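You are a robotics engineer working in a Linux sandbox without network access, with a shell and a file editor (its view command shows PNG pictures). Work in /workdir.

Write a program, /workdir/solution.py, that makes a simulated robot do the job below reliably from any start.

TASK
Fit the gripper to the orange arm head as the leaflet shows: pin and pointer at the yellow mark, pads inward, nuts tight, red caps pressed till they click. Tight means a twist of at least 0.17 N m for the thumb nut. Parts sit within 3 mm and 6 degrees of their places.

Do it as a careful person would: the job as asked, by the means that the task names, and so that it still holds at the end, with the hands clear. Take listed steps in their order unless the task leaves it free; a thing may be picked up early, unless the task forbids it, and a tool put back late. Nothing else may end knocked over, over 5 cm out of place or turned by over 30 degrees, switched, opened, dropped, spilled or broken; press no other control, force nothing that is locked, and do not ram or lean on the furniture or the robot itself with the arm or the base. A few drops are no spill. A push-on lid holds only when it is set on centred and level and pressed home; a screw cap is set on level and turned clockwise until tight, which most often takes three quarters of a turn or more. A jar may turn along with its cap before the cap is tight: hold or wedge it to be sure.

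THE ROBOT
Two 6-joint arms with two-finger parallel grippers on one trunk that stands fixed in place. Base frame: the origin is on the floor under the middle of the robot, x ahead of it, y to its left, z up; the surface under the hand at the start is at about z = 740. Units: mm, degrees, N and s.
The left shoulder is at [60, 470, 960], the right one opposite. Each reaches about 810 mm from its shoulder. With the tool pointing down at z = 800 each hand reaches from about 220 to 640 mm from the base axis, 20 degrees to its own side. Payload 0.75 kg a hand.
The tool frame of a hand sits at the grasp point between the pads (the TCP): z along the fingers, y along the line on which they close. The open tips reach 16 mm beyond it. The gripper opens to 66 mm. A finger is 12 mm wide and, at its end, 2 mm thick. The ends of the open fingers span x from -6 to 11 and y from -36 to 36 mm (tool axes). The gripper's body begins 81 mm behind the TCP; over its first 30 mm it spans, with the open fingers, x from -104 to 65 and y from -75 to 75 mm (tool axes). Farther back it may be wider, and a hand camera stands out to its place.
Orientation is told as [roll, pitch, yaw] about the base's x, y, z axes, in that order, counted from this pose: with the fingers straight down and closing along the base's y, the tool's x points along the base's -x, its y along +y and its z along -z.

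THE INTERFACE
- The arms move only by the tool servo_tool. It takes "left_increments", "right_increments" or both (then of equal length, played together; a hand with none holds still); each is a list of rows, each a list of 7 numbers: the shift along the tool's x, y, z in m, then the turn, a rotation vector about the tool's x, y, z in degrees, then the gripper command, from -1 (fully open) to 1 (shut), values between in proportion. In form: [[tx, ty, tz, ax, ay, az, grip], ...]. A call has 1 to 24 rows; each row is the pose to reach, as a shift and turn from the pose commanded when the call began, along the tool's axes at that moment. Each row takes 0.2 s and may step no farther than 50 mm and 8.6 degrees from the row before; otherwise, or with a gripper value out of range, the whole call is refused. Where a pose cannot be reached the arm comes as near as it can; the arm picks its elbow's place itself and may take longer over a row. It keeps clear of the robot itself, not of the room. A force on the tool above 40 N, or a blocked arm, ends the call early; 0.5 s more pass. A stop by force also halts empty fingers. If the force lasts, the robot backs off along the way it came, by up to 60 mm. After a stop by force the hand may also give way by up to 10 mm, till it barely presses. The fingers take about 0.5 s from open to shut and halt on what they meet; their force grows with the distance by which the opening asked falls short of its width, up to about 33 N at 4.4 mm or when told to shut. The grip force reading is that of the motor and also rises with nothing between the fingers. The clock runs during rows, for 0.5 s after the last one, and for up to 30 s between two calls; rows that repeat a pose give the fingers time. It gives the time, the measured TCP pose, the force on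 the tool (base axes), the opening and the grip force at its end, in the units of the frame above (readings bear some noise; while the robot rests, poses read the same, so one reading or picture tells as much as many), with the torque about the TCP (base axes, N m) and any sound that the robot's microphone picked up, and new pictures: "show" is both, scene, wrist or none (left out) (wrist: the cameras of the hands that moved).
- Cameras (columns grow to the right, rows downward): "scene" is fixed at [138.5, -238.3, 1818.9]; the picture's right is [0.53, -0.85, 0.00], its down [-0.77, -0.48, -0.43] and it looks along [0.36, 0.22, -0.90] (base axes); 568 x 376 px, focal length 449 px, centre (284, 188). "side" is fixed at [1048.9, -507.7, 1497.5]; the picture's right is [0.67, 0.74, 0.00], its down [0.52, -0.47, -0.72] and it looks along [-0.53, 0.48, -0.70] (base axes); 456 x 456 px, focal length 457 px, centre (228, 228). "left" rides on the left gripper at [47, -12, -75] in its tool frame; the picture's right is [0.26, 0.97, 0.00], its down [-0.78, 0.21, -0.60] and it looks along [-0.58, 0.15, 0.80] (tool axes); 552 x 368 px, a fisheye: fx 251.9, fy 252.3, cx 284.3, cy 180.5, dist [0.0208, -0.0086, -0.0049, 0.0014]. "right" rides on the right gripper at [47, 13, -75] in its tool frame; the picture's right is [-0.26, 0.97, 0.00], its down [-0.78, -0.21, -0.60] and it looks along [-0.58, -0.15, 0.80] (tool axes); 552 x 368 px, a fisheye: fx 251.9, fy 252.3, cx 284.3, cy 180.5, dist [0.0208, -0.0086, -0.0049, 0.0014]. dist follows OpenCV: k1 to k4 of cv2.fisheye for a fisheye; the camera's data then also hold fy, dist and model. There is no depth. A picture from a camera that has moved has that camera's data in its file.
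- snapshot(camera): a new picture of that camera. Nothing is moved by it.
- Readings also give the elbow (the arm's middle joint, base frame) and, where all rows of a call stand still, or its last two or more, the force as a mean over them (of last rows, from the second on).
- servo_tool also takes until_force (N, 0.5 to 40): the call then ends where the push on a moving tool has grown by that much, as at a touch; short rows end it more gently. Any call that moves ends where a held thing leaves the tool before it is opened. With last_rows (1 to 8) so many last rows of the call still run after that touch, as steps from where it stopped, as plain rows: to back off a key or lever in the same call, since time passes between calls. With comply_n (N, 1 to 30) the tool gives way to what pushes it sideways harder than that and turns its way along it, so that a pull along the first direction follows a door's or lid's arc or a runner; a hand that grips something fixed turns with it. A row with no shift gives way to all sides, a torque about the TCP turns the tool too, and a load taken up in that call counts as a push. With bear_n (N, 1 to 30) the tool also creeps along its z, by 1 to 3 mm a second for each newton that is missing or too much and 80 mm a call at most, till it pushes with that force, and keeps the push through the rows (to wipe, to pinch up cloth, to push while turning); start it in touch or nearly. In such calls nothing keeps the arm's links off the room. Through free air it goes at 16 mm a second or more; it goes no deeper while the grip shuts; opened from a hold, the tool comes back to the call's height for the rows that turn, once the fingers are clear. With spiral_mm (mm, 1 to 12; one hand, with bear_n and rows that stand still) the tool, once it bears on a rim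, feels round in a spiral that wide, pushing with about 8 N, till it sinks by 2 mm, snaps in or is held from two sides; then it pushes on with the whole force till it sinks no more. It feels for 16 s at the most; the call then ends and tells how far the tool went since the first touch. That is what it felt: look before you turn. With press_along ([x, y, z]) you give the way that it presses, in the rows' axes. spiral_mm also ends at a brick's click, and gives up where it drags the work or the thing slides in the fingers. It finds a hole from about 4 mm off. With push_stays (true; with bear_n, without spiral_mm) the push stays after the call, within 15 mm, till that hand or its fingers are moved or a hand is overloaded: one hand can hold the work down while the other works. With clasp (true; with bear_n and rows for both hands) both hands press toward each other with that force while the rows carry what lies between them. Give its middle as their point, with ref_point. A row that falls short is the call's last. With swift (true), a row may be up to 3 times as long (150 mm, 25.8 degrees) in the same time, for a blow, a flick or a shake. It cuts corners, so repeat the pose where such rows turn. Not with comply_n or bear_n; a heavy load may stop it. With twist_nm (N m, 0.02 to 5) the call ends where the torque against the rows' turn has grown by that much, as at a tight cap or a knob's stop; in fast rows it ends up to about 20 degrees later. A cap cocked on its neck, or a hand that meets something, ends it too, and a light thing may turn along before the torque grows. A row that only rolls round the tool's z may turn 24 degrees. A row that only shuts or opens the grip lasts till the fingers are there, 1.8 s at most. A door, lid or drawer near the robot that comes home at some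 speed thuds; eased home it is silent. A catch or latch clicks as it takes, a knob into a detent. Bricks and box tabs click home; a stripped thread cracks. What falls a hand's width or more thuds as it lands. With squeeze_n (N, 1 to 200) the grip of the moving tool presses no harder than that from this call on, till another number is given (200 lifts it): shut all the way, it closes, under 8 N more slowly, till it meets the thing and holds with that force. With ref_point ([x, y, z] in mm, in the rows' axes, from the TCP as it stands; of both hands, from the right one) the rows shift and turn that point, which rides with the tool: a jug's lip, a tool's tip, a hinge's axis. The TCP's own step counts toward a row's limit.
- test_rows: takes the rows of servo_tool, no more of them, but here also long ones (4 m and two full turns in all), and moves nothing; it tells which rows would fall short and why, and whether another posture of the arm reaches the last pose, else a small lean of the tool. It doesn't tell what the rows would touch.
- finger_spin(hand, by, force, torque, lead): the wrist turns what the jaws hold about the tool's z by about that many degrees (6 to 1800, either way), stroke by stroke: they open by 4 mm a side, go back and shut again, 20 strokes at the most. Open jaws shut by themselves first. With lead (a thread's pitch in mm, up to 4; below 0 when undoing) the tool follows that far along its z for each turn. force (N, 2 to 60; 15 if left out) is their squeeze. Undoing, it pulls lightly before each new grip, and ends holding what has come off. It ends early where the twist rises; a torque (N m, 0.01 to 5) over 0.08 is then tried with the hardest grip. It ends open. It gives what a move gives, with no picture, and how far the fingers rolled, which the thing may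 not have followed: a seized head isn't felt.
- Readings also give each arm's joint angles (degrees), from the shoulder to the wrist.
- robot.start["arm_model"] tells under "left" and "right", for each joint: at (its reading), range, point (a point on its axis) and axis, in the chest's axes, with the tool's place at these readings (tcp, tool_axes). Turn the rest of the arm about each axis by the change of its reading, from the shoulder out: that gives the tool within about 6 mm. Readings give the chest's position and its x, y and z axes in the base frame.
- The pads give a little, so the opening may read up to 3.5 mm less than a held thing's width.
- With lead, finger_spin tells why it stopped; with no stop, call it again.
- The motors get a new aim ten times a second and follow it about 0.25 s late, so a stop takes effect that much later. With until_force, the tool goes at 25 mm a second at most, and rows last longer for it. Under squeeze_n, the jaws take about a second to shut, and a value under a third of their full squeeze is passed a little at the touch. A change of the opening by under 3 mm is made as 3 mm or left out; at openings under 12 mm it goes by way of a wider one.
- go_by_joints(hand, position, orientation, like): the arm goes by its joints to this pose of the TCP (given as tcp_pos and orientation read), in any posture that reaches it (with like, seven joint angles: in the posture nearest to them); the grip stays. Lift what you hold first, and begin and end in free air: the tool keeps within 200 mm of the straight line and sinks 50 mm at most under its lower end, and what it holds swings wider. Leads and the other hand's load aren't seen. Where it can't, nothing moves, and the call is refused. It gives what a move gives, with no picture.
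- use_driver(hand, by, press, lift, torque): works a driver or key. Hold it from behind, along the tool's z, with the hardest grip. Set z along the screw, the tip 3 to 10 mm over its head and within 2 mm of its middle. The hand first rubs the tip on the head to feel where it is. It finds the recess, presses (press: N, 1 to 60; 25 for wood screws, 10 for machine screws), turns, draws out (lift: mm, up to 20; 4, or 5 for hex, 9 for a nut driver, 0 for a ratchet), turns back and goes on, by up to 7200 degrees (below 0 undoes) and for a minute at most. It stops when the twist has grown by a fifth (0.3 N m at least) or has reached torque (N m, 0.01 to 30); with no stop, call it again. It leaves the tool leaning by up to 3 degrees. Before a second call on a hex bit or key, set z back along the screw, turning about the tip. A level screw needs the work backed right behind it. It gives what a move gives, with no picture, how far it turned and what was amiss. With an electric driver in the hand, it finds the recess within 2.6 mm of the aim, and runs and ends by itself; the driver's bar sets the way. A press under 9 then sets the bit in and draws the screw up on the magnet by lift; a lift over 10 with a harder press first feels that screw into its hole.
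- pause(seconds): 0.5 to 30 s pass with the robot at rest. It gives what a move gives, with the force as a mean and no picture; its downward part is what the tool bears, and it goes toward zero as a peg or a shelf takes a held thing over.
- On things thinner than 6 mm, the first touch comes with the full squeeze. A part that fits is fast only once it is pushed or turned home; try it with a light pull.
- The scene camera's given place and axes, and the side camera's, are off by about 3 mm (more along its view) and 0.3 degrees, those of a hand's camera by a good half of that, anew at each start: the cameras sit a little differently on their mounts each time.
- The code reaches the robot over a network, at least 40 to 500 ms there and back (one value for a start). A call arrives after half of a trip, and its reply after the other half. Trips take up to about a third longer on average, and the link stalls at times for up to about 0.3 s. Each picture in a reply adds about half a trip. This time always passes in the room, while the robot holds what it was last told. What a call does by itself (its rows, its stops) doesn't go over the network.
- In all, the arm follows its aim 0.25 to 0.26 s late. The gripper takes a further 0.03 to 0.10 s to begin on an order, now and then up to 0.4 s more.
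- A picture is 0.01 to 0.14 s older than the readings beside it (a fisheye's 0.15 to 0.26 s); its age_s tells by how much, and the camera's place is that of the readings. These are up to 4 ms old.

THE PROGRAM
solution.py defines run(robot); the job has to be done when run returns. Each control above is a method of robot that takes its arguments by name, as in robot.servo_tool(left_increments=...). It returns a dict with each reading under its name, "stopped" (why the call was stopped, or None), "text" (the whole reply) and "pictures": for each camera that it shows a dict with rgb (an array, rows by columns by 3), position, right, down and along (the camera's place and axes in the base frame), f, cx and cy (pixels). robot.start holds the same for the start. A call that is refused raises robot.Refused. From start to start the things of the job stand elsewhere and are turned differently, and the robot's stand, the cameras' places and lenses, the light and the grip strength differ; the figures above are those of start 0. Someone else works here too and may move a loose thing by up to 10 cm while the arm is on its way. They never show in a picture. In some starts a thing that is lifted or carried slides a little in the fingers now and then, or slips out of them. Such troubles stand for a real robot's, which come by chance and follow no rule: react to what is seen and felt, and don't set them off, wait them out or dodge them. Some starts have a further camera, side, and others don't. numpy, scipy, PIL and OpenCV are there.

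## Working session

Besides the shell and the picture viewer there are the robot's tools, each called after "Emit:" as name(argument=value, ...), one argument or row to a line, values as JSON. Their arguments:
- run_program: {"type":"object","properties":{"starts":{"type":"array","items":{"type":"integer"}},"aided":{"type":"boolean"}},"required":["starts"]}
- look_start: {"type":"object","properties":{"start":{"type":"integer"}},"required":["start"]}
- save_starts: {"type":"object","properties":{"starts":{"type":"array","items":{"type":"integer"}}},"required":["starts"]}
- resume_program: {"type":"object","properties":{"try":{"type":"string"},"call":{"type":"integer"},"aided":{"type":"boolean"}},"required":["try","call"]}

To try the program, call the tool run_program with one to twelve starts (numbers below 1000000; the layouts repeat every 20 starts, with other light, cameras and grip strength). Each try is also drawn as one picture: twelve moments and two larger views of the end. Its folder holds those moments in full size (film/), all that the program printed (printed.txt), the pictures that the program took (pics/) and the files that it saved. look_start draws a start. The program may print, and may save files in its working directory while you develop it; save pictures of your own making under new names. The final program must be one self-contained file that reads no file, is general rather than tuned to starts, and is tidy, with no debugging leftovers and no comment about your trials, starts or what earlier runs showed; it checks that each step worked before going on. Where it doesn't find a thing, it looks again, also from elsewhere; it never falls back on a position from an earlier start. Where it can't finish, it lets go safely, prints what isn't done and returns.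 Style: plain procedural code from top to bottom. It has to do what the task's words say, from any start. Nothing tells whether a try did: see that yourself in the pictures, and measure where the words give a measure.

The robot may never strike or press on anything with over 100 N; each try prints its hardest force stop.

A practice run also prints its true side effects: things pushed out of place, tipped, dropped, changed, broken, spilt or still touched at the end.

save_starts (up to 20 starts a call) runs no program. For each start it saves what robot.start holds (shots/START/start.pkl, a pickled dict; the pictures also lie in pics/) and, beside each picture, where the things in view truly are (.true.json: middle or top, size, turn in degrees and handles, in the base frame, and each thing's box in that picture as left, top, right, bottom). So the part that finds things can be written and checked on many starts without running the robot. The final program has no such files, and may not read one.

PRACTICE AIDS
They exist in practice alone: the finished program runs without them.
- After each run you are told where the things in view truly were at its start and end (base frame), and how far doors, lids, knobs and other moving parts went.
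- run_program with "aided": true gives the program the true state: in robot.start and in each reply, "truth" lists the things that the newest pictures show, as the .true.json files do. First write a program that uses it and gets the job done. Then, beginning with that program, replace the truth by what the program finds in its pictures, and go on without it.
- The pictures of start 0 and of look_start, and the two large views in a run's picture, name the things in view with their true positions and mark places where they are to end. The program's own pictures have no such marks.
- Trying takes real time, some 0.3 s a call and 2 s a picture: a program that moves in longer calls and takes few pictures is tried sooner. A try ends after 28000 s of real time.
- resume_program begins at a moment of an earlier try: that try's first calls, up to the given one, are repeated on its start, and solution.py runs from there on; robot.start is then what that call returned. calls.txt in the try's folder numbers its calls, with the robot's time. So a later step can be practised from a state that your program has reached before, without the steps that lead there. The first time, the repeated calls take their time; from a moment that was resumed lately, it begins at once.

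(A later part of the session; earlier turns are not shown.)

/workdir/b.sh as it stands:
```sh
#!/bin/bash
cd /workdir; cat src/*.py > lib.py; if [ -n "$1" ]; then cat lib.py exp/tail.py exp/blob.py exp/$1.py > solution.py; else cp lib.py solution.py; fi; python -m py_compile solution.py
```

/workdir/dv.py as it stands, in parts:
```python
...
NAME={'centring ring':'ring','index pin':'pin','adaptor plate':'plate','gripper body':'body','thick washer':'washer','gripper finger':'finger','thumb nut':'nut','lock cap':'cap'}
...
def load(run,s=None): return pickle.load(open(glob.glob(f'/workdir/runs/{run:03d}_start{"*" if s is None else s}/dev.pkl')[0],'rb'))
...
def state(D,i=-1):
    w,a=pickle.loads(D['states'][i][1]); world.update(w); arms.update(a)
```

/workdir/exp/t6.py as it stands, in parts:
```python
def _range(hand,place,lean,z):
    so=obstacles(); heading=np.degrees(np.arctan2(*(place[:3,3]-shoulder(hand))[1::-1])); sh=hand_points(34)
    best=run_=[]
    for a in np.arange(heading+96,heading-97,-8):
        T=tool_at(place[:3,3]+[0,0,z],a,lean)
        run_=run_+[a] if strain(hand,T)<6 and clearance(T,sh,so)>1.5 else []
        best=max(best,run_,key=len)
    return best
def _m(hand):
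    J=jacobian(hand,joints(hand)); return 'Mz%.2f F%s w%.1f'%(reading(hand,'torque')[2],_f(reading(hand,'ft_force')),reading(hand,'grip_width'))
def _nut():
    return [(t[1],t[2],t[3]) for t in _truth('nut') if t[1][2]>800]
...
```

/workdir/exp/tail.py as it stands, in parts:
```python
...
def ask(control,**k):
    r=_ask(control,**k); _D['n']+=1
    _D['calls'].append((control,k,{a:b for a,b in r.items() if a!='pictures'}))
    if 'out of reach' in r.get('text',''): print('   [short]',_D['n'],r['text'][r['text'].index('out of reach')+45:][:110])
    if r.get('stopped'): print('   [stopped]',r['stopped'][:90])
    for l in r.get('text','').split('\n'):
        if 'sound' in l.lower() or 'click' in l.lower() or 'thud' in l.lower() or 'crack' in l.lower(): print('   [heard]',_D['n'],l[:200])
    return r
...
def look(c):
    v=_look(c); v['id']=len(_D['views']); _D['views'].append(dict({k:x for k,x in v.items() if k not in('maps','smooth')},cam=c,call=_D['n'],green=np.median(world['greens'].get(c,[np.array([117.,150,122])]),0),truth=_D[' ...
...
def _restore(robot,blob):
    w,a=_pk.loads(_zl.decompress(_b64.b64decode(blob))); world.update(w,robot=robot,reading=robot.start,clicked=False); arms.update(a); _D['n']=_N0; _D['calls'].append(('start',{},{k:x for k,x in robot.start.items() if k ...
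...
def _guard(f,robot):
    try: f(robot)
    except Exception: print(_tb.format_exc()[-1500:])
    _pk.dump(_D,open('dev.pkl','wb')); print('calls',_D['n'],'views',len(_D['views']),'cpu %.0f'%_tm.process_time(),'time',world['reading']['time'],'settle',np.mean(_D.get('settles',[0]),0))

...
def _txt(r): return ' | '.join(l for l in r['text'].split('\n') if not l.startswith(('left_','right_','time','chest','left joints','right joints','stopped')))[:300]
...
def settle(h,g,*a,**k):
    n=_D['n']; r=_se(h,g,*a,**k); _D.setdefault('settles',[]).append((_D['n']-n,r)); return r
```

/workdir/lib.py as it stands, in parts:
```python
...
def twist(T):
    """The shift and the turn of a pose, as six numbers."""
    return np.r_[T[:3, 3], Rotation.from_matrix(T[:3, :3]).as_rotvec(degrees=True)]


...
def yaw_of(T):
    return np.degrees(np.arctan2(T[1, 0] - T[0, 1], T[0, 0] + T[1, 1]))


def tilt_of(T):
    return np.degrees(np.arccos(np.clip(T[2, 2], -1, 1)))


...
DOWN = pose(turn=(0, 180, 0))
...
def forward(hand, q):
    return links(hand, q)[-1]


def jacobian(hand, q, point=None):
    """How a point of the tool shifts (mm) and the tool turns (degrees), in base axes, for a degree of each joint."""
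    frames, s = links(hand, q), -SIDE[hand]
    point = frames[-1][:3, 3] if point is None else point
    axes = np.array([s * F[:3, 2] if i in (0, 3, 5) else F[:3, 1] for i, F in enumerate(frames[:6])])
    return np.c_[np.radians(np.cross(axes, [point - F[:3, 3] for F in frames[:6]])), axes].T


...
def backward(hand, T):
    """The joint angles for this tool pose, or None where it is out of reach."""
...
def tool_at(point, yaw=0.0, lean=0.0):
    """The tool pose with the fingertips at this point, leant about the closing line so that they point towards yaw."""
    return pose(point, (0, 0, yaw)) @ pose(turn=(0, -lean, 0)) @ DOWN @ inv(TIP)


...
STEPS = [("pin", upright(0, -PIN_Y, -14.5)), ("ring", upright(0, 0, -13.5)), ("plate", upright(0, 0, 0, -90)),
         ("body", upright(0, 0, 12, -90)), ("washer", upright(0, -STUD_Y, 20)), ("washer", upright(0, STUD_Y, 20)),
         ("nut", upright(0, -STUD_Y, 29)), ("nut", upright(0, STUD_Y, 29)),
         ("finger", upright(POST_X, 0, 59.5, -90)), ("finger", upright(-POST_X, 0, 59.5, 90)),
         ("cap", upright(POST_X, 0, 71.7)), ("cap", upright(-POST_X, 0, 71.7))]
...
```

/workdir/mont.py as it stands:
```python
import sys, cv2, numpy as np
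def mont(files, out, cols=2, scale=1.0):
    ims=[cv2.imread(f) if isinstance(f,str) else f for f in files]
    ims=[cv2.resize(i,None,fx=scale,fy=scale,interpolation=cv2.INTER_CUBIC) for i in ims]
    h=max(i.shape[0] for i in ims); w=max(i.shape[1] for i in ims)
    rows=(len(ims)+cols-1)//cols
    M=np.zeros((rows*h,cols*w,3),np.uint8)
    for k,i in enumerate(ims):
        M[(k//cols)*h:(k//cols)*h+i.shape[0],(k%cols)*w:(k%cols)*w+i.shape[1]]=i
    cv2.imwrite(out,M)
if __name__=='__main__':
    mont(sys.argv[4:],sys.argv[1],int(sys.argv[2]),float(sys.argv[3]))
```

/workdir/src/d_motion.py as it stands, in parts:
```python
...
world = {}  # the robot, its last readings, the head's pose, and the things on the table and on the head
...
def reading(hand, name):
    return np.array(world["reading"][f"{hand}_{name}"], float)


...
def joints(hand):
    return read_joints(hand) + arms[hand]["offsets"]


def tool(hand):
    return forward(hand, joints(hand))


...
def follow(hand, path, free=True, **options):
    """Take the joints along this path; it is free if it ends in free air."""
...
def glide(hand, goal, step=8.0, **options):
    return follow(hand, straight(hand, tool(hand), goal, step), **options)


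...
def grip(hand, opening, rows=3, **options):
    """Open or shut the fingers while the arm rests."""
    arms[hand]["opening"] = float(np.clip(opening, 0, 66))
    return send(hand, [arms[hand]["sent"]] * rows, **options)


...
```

View /workdir/view/a.png

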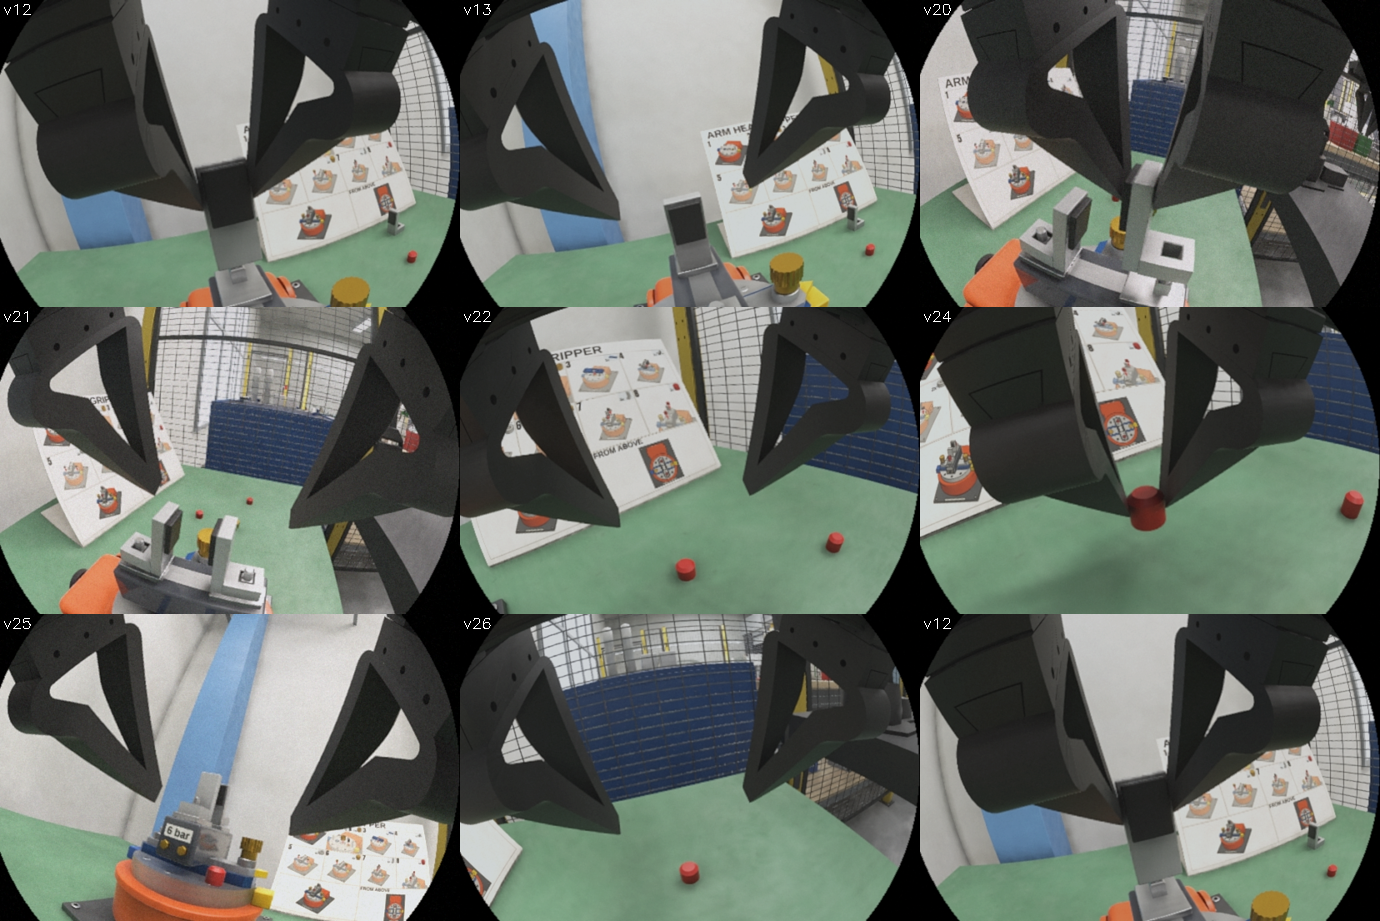

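```bash
cd /workdir; cat > k2.py <<'EOF'
from dv import *
for run in map(int,sys.argv[1:]):
    D=load(run); state(D); print('run',run)
    for i,(c,k,r) in enumerate(D['calls']):
        hand='right' if 'right_increments' in k else 'left'
        if 'twist_nm' in k or (run==15 and i>38 and len(k.get('right_increments',[]))==1):
            world['reading']=r; T=tool(hand); M=reading(hand,'torque'); F=reading(hand,'ft_force')
            J=jacobian(hand,joints(hand)); tau=np.degrees(J[:3].T@F)/1000+J[3:].T@M
            print(i,k.get('twist_nm'),len(k[hand+'_increments']),'Mtool',(M@T[:3,:3]).round(2),'tau',tau.round(2),'gf',r[hand+'_grip_force'],r[hand+'_grip_width'],'q',joints(hand).round(1))
EOF
python k2.py 14 15 16
```

```text
run 14
23 0.2 8 Mtool [-0.15  0.11 -0.05] tau [-0.42 -2.63 -0.2  -0.16  1.49 -0.05] gf 33.3 23.0 q [ 50.   55.8  30.8 -15.3  86.8  64.7]
29 0.2 16 Mtool [ 0.05  0.13 -0.1 ] tau [-0.6  -1.97 -0.62 -0.28  0.5  -0.1 ] gf 9.5 23.6 q [ 49.5  52.6  36.7 -14.   82.3  61.3]
35 0.2 16 Mtool [ 0.    0.1  -0.05] tau [-0.47 -1.75  0.76 -0.12  2.04 -0.05] gf 9.6 23.2 q [ 49.5  52.5  36.5 -13.9  82.4  60.8]
40 0.2 17 Mtool [-0.15  0.01 -0.07] tau [-1.    0.99  1.88 -0.11  1.61 -0.07] gf 9.2 23.2 q [ 49.5  53.1  37.6 -13.9  81.4  61. ]
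45 0.2 16 Mtool [-0.08  0.07 -0.05] tau [-0.69  0.49  1.67 -0.02  1.72 -0.05] gf 9.8 23.2 q [ 49.6  52.8  37.  -14.   82.1  61. ]
51 0.2 16 Mtool [-0.1   0.07 -0.06] tau [-0.63  0.38  2.38  0.05  2.7  -0.06] gf 9.6 23.2 q [ 49.7  53.4  35.6 -14.   83.3  60.6]
57 0.2 16 Mtool [-0.07  0.06 -0.07] tau [-0.57  3.94  3.9   0.29  2.32 -0.07] gf 9.2 23.2 q [ 49.7  53.7  36.3 -13.8  82.9  60.9]
63 0.2 16 Mtool [-0.15  0.07 -0.05] tau [-0.93  0.88  2.81  0.02  2.89 -0.05] gf 10.3 23.2 q [ 49.6  53.6  35.8 -13.8  83.   61.2]
69 0.2 16 Mtool [ 0.15  0.14 -0.12] tau [-0.02 -3.49 -1.87 -0.29 -0.06 -0.12] gf 9.3 23.2 q [ 49.6  54.1  35.  -13.8  83.5  60.8]
75 0.2 16 Mtool [-0.07  0.07 -0.08] tau [ 0.07  0.98  2.13  0.26  1.95 -0.08] gf 9.5 23.2 q [ 49.6  52.7  37.2 -13.7  82.1  60.9]
81 0.2 16 Mtool [-0.15  0.05 -0.02] tau [-0.24  0.3   1.57  0.14  1.72 -0.02] gf 10.2 23.2 q [ 49.5  53.6  35.4 -13.8  83.1  60.7]
86 0.2 16 Mtool [-0.19 -0.   -0.07] tau [-0.6   0.48  1.62 -0.01  1.63 -0.07] gf 9.6 23.2 q [ 49.5  53.7  36.1 -13.8  82.6  61. ]
91 0.2 16 Mtool [-0.15 -0.01 -0.07] tau [-0.44  0.66  1.94  0.05  1.91 -0.07] gf 10.4 23.2 q [ 49.5  53.1  36.6 -13.9  82.3  60.8]
96 0.2 16 Mtool [-0.17  0.06 -0.04] tau [-0.55  0.33  1.81  0.07  1.94 -0.04] gf 9.8 23.2 q [ 49.6  53.   36.9 -13.7  82.2  60.7]
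102 0.2 17 Mtool [-0.16 -0.01 -0.07] tau [-0.34  0.16  1.67  0.04  1.85 -0.07] gf 9.9 23.2 q [ 49.5  52.6  37.4 -13.5  81.9  60.8]
run 15
3 0.2 16 Mtool [-0.09  0.08 -0.05] tau [-0.69  0.7   2.17  0.03  2.21 -0.05] gf 9.8 23.2 q [ 49.5  53.2  36.5 -13.6  82.5  60.7]
8 0.2 16 Mtool [-0.16  0.02 -0.02] tau [-1.18  0.31  1.47 -0.18  1.54 -0.02] gf 9.7 23.2 q [ 49.5  52.6  37.5 -13.7  81.6  60.8]
13 0.2 16 Mtool [-0.13  0.08 -0.09] tau [-0.3   0.21  1.4   0.09  1.55 -0.09] gf 9.7 23.2 q [ 49.6  53.3  36.6 -13.7  82.5  60.7]
18 0.2 16 Mtool [-0.09  0.   -0.2 ] tau [-0.61  0.12  1.62 -0.13  1.9  -0.2 ] gf 11.1 23.6 q [ 49.3  53.8  35.  -13.8  83.1  59.9]
23 0.2 16 Mtool [ 0.12  0.12 -0.17] tau [-0.27 -4.1  -3.29 -0.52 -1.47 -0.17] gf 9.4 23.4 q [ 49.7  53.8  35.4 -13.9  83.3  60.6]
28 0.2 16 Mtool [-0.15  0.02 -0.2 ] tau [-0.04  0.77  2.06  0.15  1.95 -0.2 ] gf 9.9 23.4 q [ 49.7  52.7  37.1 -13.7  82.4  60.5]
33 0.2 16 Mtool [-0.07  0.08 -0.2 ] tau [-0.46  0.68  2.03  0.03  2.04 -0.2 ] gf 10.8 23.4 q [ 49.6  53.2  36.3 -13.9  82.7  60.3]
43 None 1 Mtool [-0.07 -0.07 -0.03] tau [-0.38 -1.82 -1.12 -0.02 -0.24 -0.03] gf 8.0 23.6 q [ 43.6  44.8  51.4   5.   67.9 -17.5]
44 None 1 Mtool [-0.04  0.07 -0.06] tau [ 0.02 -3.53 -2.75  0.09 -0.95 -0.06] gf 8.3 23.6 q [ 43.6  44.8  51.4   4.8  67.7 -16.8]
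45 None 1 Mtool [-0.    0.1  -0.02] tau [-0.5  -4.62 -3.45 -0.06 -1.11 -0.02] gf 8.3 23.6 q [ 43.8  44.8  51.5   4.4  67.4 -15.4]
46 None 1 Mtool [ 0.08 -0.17 -0.05] tau [ 0.09 -0.84 -2.73  0.03 -2.33 -0.05] gf 8.2 23.6 q [ 43.9  44.7  51.6   4.   67.4 -14.4]
47 None 1 Mtool [-0.1  -0.06 -0.07] tau [ 0.22 -1.2  -2.75  0.17 -2.08 -0.07] gf 8.1 23.4 q [ 44.   44.3  52.5   3.6  66.7 -12.1]
48 None 1 Mtool [-0.11 -0.03 -0.12] tau [ 0.16 -1.13  0.57  0.06  1.07 -0.12] gf 7.3 23.4 q [44.3 44.3 52.5  2.7 66.8 -9.7]
49 None 1 Mtool [ 0.03  0.07 -0.15] tau [-0.17 -1.7  -0.76 -0.17  0.1  -0.15] gf 7.6 23.4 q [44.7 44.5 52.2  1.4 67.1 -5.3]
55 None 1 Mtool [-0.11  0.05 -0.11] tau [-0.64 -0.62 -2.39 -0.13 -1.98 -0.11] gf 9.7 23.6 q [ 43.6  45.1  51.8   4.7  68.1 -17.8]
56 None 1 Mtool [-0.14  0.04 -0.11] tau [-0.25  0.06 -1.94  0.   -1.85 -0.11] gf 9.6 23.6 q [ 43.7  45.   52.    4.5  67.8 -16.9]
57 None 1 Mtool [-0.09  0.07 -0.1 ] tau [-0.44  1.09 -0.4  -0.14 -0.85 -0.1 ] gf 9.8 23.6 q [ 43.8  45.   52.1   4.   67.8 -15.7]
58 None 1 Mtool [-0.06 -0.11 -0.07] tau [ 0.12 -0.73 -1.56  0.1  -1.19 -0.07] gf 9.2 23.4 q [ 43.9  44.8  52.5   3.8  67.4 -14.2]
59 None 1 Mtool [-0.11 -0.06 -0.02] tau [-0.08  0.44 -0.39  0.07 -0.59 -0.02] gf 10.2 23.2 q [ 44.1  44.7  52.6   3.1  67.2 -11.8]
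60 None 1 Mtool [-0.14  0.16 -0.09] tau [ 0.12 -0.74 -2.    0.1  -1.47 -0.09] gf 9.8 23.2 q [44.2 44.6 52.9  2.7 66.8 -9.8]
61 None 1 Mtool [-0.11  0.08 -0.21] tau [-0.29 -0.4  -2.23 -0.13 -1.88 -0.21] gf 10.5 23.2 q [44.6 44.5 53.   1.4 66.6 -5.2]
run 16
3 0.3 16 Mtool [-0.28  0.09 -0.  ] tau [-0.51  0.43  1.52  0.16  1.5  -0.  ] gf 32.8 22.7 q [ 49.5  52.8  37.2 -13.6  82.   60.8]
8 0.3 16 Mtool [ 0.13  0.13 -0.12] tau [-0.64  1.04  2.02 -0.05  1.87 -0.12] gf 32.9 22.7 q [ 49.5  52.5  37.6 -13.7  81.6  60.7]
13 0.3 16 Mtool [-0.25  0.09 -0.02] tau [-0.41  0.5   2.39  0.23  2.54 -0.02] gf 32.9 22.7 q [ 49.5  53.   36.6 -13.7  82.5  60.7]
18 0.3 16 Mtool [-0.25  0.07 -0.15] tau [-0.49  0.78  2.08  0.12  2.   -0.15] gf 32.7 22.7 q [ 49.3  53.3  35.9 -13.5  82.6  60.7]
23 0.3 16 Mtool [-0.4   0.07 -0.01] tau [-0.42  0.31  1.92  0.25  2.   -0.01] gf 32.7 22.9 q [ 49.6  52.6  37.3 -13.6  82.   61.1]
28 0.3 16 Mtool [-0.15  0.03 -0.15] tau [-0.13  0.78  2.14  0.16  2.02 -0.15] gf 32.9 23.0 q [ 49.7  52.2  38.1 -13.7  81.5  60.6]
33 0.4 16 Mtool [-0.02  0.05 -0.19] tau [-0.48  0.75  2.23 -0.02  2.23 -0.19] gf 33.8 23.0 q [ 49.6  52.8  37.  -13.7  82.2  60.5]
38 5 4 Mtool [-0.2   0.02 -0.25] tau [-1.13 -1.26 -2.84 -0.17 -2.29 -0.25] gf 32.9 23.2 q [ 41.4  48.7  44.7  11.6  75.  -46.7]
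```

```bash
cd /workdir; sed -n '1,/^def _main/p' exp/t6.py | head -n -1 > exp/t9.py; cat >> exp/t9.py <<'EOF'
def _t6(hand): return 'T6 %.2f'%(reading(hand,'torque')@tool(hand)[:3,2])
def _main(robot):
    _restore(robot,_BLOB); hand='right'
    kind,seat=STEPS[6]; place=world['head']@seat
    turns=_range(hand,place,16,18)[:16]
    path=[backward(hand,tool_at(place[:3,3]+[0,0,18],a,16)) for a in turns]; back=path[::-1]
    for i in range(3):
        follow(hand,back); grip(hand,0,3,squeeze_n=200); follow(hand,path,free=False); grip(hand,34,2)
    follow(hand,back[:12]); 
    def go(sq,tw,z=18,lean=16,deg=48,step=8,i0=5):
        p=[backward(hand,tool_at(place[:3,3]+[0,0,z],turns[i0]-a,lean)) for a in np.arange(0,deg+1,step)]
        glide(hand,forward(hand,p[0]),30); settle(hand,forward(hand,p[0]),tries=2)
        grip(hand,0,3,squeeze_n=sq); a=_t6(hand)
        r=follow(hand,p[1:],free=False,twist_nm=tw); y=turns[i0]-yaw_of(tool(hand)@DOWN); b=_m(hand)+' '+_t6(hand)
        grip(hand,34,2); look(hand); print('sq',sq,'tw',tw,'z',z,a,'->',b,'turned %.0f'%y,'gf',r[hand+'_grip_force'],_nut()[0][1:2],(r['stopped'] or '')[:150])
    go(4,5); go(4,5); go(4,5); go(8,5); go(12,5); go(20,5); go(200,0.1); go(200,0.15); go(200,0.2); go(200,0.25); go(200,0.3,step=2,deg=30)
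    go(200,0.3,z=12); go(200,0.3,z=7);  go(200,0.3,z=14,lean=31)
    T=tool_at(place[:3,3]+[0,0,12],turns[8],7); glide(hand,T); settle(hand,T)
    r=ask('finger_spin',hand=hand,by=60,torque=0.3,force=30); print(_txt(r),r['stopped']); look(hand); print(_nut())
def run(robot): _guard(_main,robot)
EOF
sed -i 's/\[stopped\]/[st]/' exp/tail.py; ./b.sh t9
```

```text
(no output)
```

Emit:
resume_program(
  try="014_start0",
  call=406,
  aided=true,
)

```text
start 0: the program ran to its end; ended at 970 s after 108 calls; force stops 0; side effects: none; picture: runs/017_start0/film.png
truly, at the start (base frame, mm): centring ring middle [383.0, 213.0, 752.0], turned -4.0 degrees; index pin middle [349.0, 80.0, 752.0], turned 15.0 degrees; adaptor plate middle [497.0, 274.0, 746.0], turned 117.0 degrees; gripper body middle [695.0, 284.0, 774.0], turned 88.0 degrees; thick washer middle [403.0, -392.0, 744.0], turned 147.0 degrees; gripper finger middle [316.0, -68.0, 767.0], turned 42.0 degrees; thick washer middle [476.0, -186.0, 744.0], turned 58.0 degrees; gripper finger middle [657.0, -334.0, 767.0], turned 176.0 degrees; thumb nut middle [532.0, -152.0, 752.0], turned 5.0 degrees; lock cap middle [569.0, -275.0, 748.0], turned 131.0 degrees; thumb nut middle [484.0, -257.0, 752.0], turned -85.0 degrees; lock cap middle [461.0, -388.0, 748.0], turned -167.0 degrees
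truly, at the end (base frame, mm): adaptor plate middle [490.0, 21.0, 846.0], turned -90.0 degrees; gripper body middle [490.0, 14.0, 886.0], turned -90.0 degrees; thick washer middle [491.0, 80.0, 865.0], turned -152.0 degrees; gripper finger middle [316.0, -68.0, 767.0], turned 42.0 degrees; thick washer middle [490.0, -40.0, 864.0], turned 28.0 degrees; gripper finger middle [657.0, -334.0, 767.0], turned 176.0 degrees; thumb nut middle [490.0, -40.0, 881.0], turned -5.0 degrees; lock cap middle [569.0, -275.0, 748.0], turned 131.0 degrees; thumb nut middle [484.0, -257.0, 752.0], turned -85.0 degrees; lock cap middle [461.0, -388.0, 748.0], turned -167.0 degrees; leaflet middle [810.0, -285.0, 873.0], turned -97.0 degrees
 -7.8 -0.1] w23.8 T6 -0.15 turned 47 gf 6.6 (12.0,) 
sq 12 tw 5 z 18 T6 0.02 -> Mz0.23 F[-6.7 -7.6  0.7] w23.6 T6 -0.21 turned 47 gf 9.7 (11.0,) 
sq 20 tw 5 z 18 T6 0.06 -> Mz0.22 F[-5.3 -7.3  0.6] w23.2 T6 -0.19 turned 47 gf 16.5 (7.0,) 
   [st] stopped in row 2 (right hand): the torque grew by the amount asked; the commanded pose is 
sq 200 tw 0.1 z 18 T6 0.03 -> Mz-0.20 F[-3.6 -3.1 -3.1] w23.0 T6 0.14 turned 2 gf 33.1 (14.0,) stopped in row 2 (right hand): the torque grew by the amount asked; the commanded pose is now the measured one
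   [st] stopped in row 3 (right hand): the torque grew by the amount asked; the commanded pose is 
sq 200 tw 0.15 z 18 T6 0.08 -> Mz-0.25 F[-1.4 -0.6 -1.3] w22.7 T6 0.22 turned 16 gf 33.1 (9.0,) stopped in row 3 (right hand): the torque grew by the amount asked; the commanded pose is now the measured one
   [st] stopped in row 5 (right hand): the torque grew by the amount asked; the commanded pose is 
sq 200 tw 0.2 z 18 T6 -0.07 -> Mz-0.11 F[2.4 2.1 3. ] w22.9 T6 0.12 turned 30 gf 32.9 (-1.0,) stopped in row 5 (right hand): the torque grew by the amount asked; the commanded pose is now the measured one
sq 200 tw 0.25 z 18 T6 -0.07 -> Mz0.19 F[-1.4 -2.   1.8] w23.0 T6 -0.18 turned 48 gf 33.1 (-2.0,) 
   [st] stopped in row 3 (right hand): the torque grew by the amount asked; the commanded pose is 
sq 200 tw 0.3 z 18 T6 0.01 -> Mz-0.05 F[-1.3 -1.7 -0.4] w22.7 T6 0.06 turned 1 gf 32.5 (-2.0,) stopped in row 3 (right hand): the torque grew by the amount asked; the commanded pose is now the measured one
   [st] stopped in row 6 (right hand): the torque grew by the amount asked; the commanded pose is 
sq 200 tw 0.3 z 12 T6 -0.07 -> Mz-0.20 F[6.4 5.5 4.4] w22.9 T6 0.16 turned 32 gf 33.1 (-3.0,) stopped in row 6 (right hand): the torque grew by the amount asked; the commanded pose is now the measured one
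   [st] stopped in row 3 (right hand): the torque grew by the amount asked; the commanded pose is 
sq 200 tw 0.3 z 7 T6 -0.13 -> Mz-0.26 F[-5.3 -3.9 -1.8] w23.0 T6 0.25 turned 5 gf 32.4 (-5.0,) stopped in row 3 (right hand): the torque grew by the amount asked; the commanded pose is now the measured one
sq 200 tw 0.3 z 14 T6 -0.07 -> Mz0.29 F[-4.1 -5.5  1.2] w23.2 T6 -0.15 turned 47 gf 32.7 (-5.0,) 
   [st] the twist at the wrist rose to the torque asked for
fingers rolled: 8.0 | strokes: 2 the twist at the wrist rose to the torque asked for
[([490.0, -40.0, 881.0], -5.0, 0)]
calls 514 views 15 cpu 2 time 969.5 settle [1.47 0.91]
```

```bash
head -8 /workdir/runs/017_start0/printed.txt | cut -c1-250
```

```text
sq 4 tw 5 z 18 T6 -0.05 -> Mz0.03 F[-4.9 -4.8 -0.3] w24.1 T6 -0.02 turned 48 gf 4.7 (49.0,) 
sq 4 tw 5 z 18 T6 0.00 -> Mz0.10 F[-3.2 -4.6  1.7] w23.9 T6 -0.08 turned 47 gf 5.4 (26.0,) 
sq 4 tw 5 z 18 T6 -0.00 -> Mz0.09 F[-5.2 -6.8  2.7] w24.1 T6 -0.07 turned 48 gf 2.9 (22.0,) 
sq 8 tw 5 z 18 T6 0.09 -> Mz0.18 F[-6.3 -7.8 -0.1] w23.8 T6 -0.15 turned 47 gf 6.6 (12.0,) 
sq 12 tw 5 z 18 T6 0.02 -> Mz0.23 F[-6.7 -7.6  0.7] w23.6 T6 -0.21 turned 47 gf 9.7 (11.0,) 
sq 20 tw 5 z 18 T6 0.06 -> Mz0.22 F[-5.3 -7.3  0.6] w23.2 T6 -0.19 turned 47 gf 16.5 (7.0,) 
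   [st] stopped in row 2 (right hand): the torque grew by the amount asked; the commanded pose is 
sq 200 tw 0.1 z 18 T6 0.03 -> Mz-0.20 F[-3.6 -3.1 -3.1] w23.0 T6 0.14 turned 2 gf 33.1 (14.0,) stopped in row 2 (right hand): the torque grew by the amount asked; the commanded pose is now the measured one
```

```bash
cd /workdir; cat > k3.py <<'EOF'
from dv import *
D=load(int(sys.argv[1]),sys.argv[2]); state(D); kind=sys.argv[3]; a,b=int(sys.argv[4]),int(sys.argv[5])
n0=D['n']-len(D['calls']); last=None
for i,(c,k,r) in enumerate(D['calls']):
    n=n0+i+1
    if a<=n<=b:
        t=[{x:t[x] for x in t if x in('centre','yaw','tilt','foot_top_z','axes','size')} for t in r.get('truth') or [] if NAME.get(t['name'])==kind and t['centre'][2]>765+10*(kind=='finger')]
        if t!=last: print(n,c,t)
        last=t
print(D['calls'][-1][2]['truth'][0])
for name,vid,args,k,r in D['fits']:
    if a<=D['views'][vid]['call']<=b: print(vid,D['views'][vid]['call'],len(args[0]),'f%.2f'%r[0],twist(args[1]).round(1),'->',twist(r[1]).round(1),'tilt %.1f'%tilt_of(r[1]))
EOF
python k3.py 16 0 finger 460 482 | cut -c1-330
```

```text
460 servo_tool []
463 servo_tool [{'centre': [314.0, -69.0, 796.0], 'size': [24.0, 40.0, 55.0], 'yaw': 42.0, 'tilt': 0, 'foot_top_z': [768.0, 823.0]}]
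464 snapshot [{'centre': [314.0, -69.0, 796.0], 'size': [24.0, 40.0, 55.0], 'yaw': 42.0, 'tilt': 0, 'foot_top_z': [769.0, 824.0]}]
465 servo_tool [{'centre': [353.0, -63.0, 997.0], 'size': [24.0, 40.0, 55.0], 'yaw': 20.0, 'tilt': 24, 'foot_top_z': [962.0, 1031.0]}]
466 servo_tool [{'centre': [506.0, -6.0, 1015.0], 'size': [24.0, 40.0, 55.0], 'yaw': -80.0, 'tilt': 13, 'foot_top_z': [983.0, 1047.0]}]
467 servo_tool [{'centre': [526.0, 19.0, 963.0], 'size': [24.0, 40.0, 55.0], 'yaw': -90.0, 'tilt': 2, 'foot_top_z': [935.0, 992.0]}]
468 servo_tool [{'centre': [525.0, 19.0, 949.0], 'size': [24.0, 40.0, 55.0], 'yaw': -90.0, 'tilt': 3, 'foot_top_z': [921.0, 978.0]}]
469 servo_tool [{'centre': [526.0, 21.0, 956.0], 'size': [24.0, 40.0, 55.0], 'yaw': -90.0, 'tilt': 2, 'foot_top_z': [927.0, 984.0]}]
470 servo_tool [{'centre': [525.0, 21.0, 956.0], 'size': [24.0, 40.0, 55.0], 'yaw': -90.0, 'tilt': 2, 'foot_top_z': [927.0, 984.0]}]
472 servo_tool [{'centre': [525.0, 21.0, 950.0], 'size': [24.0, 40.0, 55.0], 'yaw': -90.0, 'tilt': 3, 'foot_top_z': [922.0, 979.0]}]
473 servo_tool [{'centre': [525.0, 22.0, 952.0], 'size': [24.0, 40.0, 55.0], 'yaw': -90.0, 'tilt': 2, 'foot_top_z': [924.0, 981.0]}]
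474 servo_tool [{'centre': [526.0, 22.0, 949.0], 'size': [24.0, 40.0, 55.0], 'yaw': -89.0, 'tilt': 2, 'foot_top_z': [920.0, 977.0]}]
475 servo_tool [{'centre': [526.0, 22.0, 939.0], 'size': [24.0, 40.0, 55.0], 'yaw': -89.0, 'tilt': 1, 'foot_top_z': [911.0, 967.0]}]
476 servo_tool [{'centre': [524.0, 23.0, 939.0], 'size': [24.0, 40.0, 55.0], 'yaw': -91.0, 'tilt': 5, 'foot_top_z': [909.0, 968.0]}]
478 servo_tool [{'centre': [521.0, 21.0, 930.0], 'size': [24.0, 40.0, 55.0], 'yaw': -89.0, 'tilt': 8, 'foot_top_z': [899.0, 960.0]}]
479 servo_tool [{'centre': [522.0, 21.0, 930.0], 'size': [24.0, 40.0, 55.0], 'yaw': -90.0, 'tilt': 7, 'foot_top_z': [900.0, 959.0]}]
{'name': 'adaptor plate', 'centre': [490.0, 21.0, 846.0], 'size': [148.0, 50.0, 12.0], 'yaw': -90.0, 'tilt': 0, 'foot_top_z': [840.0, 852.0]}
11 464 4 f0.81 [303.4 -66.5 766.5  -0.2   0.2  42.1] -> [304.4 -65.1 768.9   2.3   1.3  41.4] tilt 2.6
12 471 4 f0.77 [531.3  18.  928.6   0.2   0.3 -90.2] -> [531.4  17.8 928.   -0.    0.6 -90.5] tilt 0.5
12 471 42 f0.91 [488.   17.3 839.7   0.    0.   -0.2] -> [487.9  18.1 840.2  -0.1   0.1   0.1] tilt 0.1
13 482 42 f0.81 [488.   17.3 839.7   0.    0.   -0.2] -> [487.3  17.7 839.4   0.1   0.1   0.1] tilt 0.1
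13 482 4 f0.72 [530.7  17.7 898.8   0.    0.1 -89.9] -> [531.   17.8 897.4   1.3  -0.3 -89.7] tilt 1.2
```

```bash
cd /workdir; python - <<'EOF'
from dv import *
D=load(16,0)
seen={}
for c,k,r in D['calls']:
    for t in r.get('truth') or []: seen[t['name']]=t
for t in seen.values(): print(t)
print(list(D['calls'][-1][2]))
EOF
ls runs/016_start0 runs/016_start0/pics | head -30
```

```text
{'name': 'adaptor plate', 'centre': [490.0, 21.0, 846.0], 'size': [148.0, 50.0, 12.0], 'yaw': -90.0, 'tilt': 0, 'foot_top_z': [840.0, 852.0]}
{'name': 'gripper body', 'centre': [490.0, 14.0, 886.0], 'size': [160.0, 124.0, 69.0], 'yaw': -90.0, 'tilt': 0, 'foot_top_z': [852.0, 921.0]}
{'name': 'thick washer', 'centre': [490.0, -40.0, 864.0], 'size': [22.0, 22.0, 9.0], 'yaw': 28.0, 'tilt': 0, 'foot_top_z': [860.0, 869.0]}
{'name': 'gripper finger', 'centre': [455.0, 20.0, 927.0], 'size': [24.0, 40.0, 55.0], 'yaw': 90.0, 'tilt': 0, 'foot_top_z': [900.0, 955.0]}
{'name': 'thumb nut', 'centre': [484.0, -257.0, 752.0], 'size': [24.0, 24.0, 24.0], 'yaw': -85.0, 'tilt': 0, 'foot_top_z': [740.0, 764.0]}
{'name': 'lock cap', 'centre': [445.0, -36.0, 849.0], 'size': [18.0, 18.0, 17.0], 'yaw': -50.0, 'tilt': 90, 'foot_top_z': [838.0, 860.0]}
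{'name': 'leaflet', 'centre': [810.0, -285.0, 873.0], 'size': [420.0, 193.0, 265.0], 'yaw': -97.0, 'tilt': 0, 'foot_top_z': [740.0, 1005.0]}
['stopped', 'text', 'taken', 'truth']
runs/016_start0:
calls.txt
dev.pkl
film
film.png
pics
printed.txt
solution.py

runs/016_start0/pics:
456_right.json
456_right.png
461_right.json
461_right.png
466_right.json
466_right.png
471_right.json
471_right.png
477_right.json
477_right.png
482_right.json
482_right.png
487_right.json
487_right.png
492_right.json
492_right.png
497_right.json
497_right.png
501_right.json
501_right.png
```

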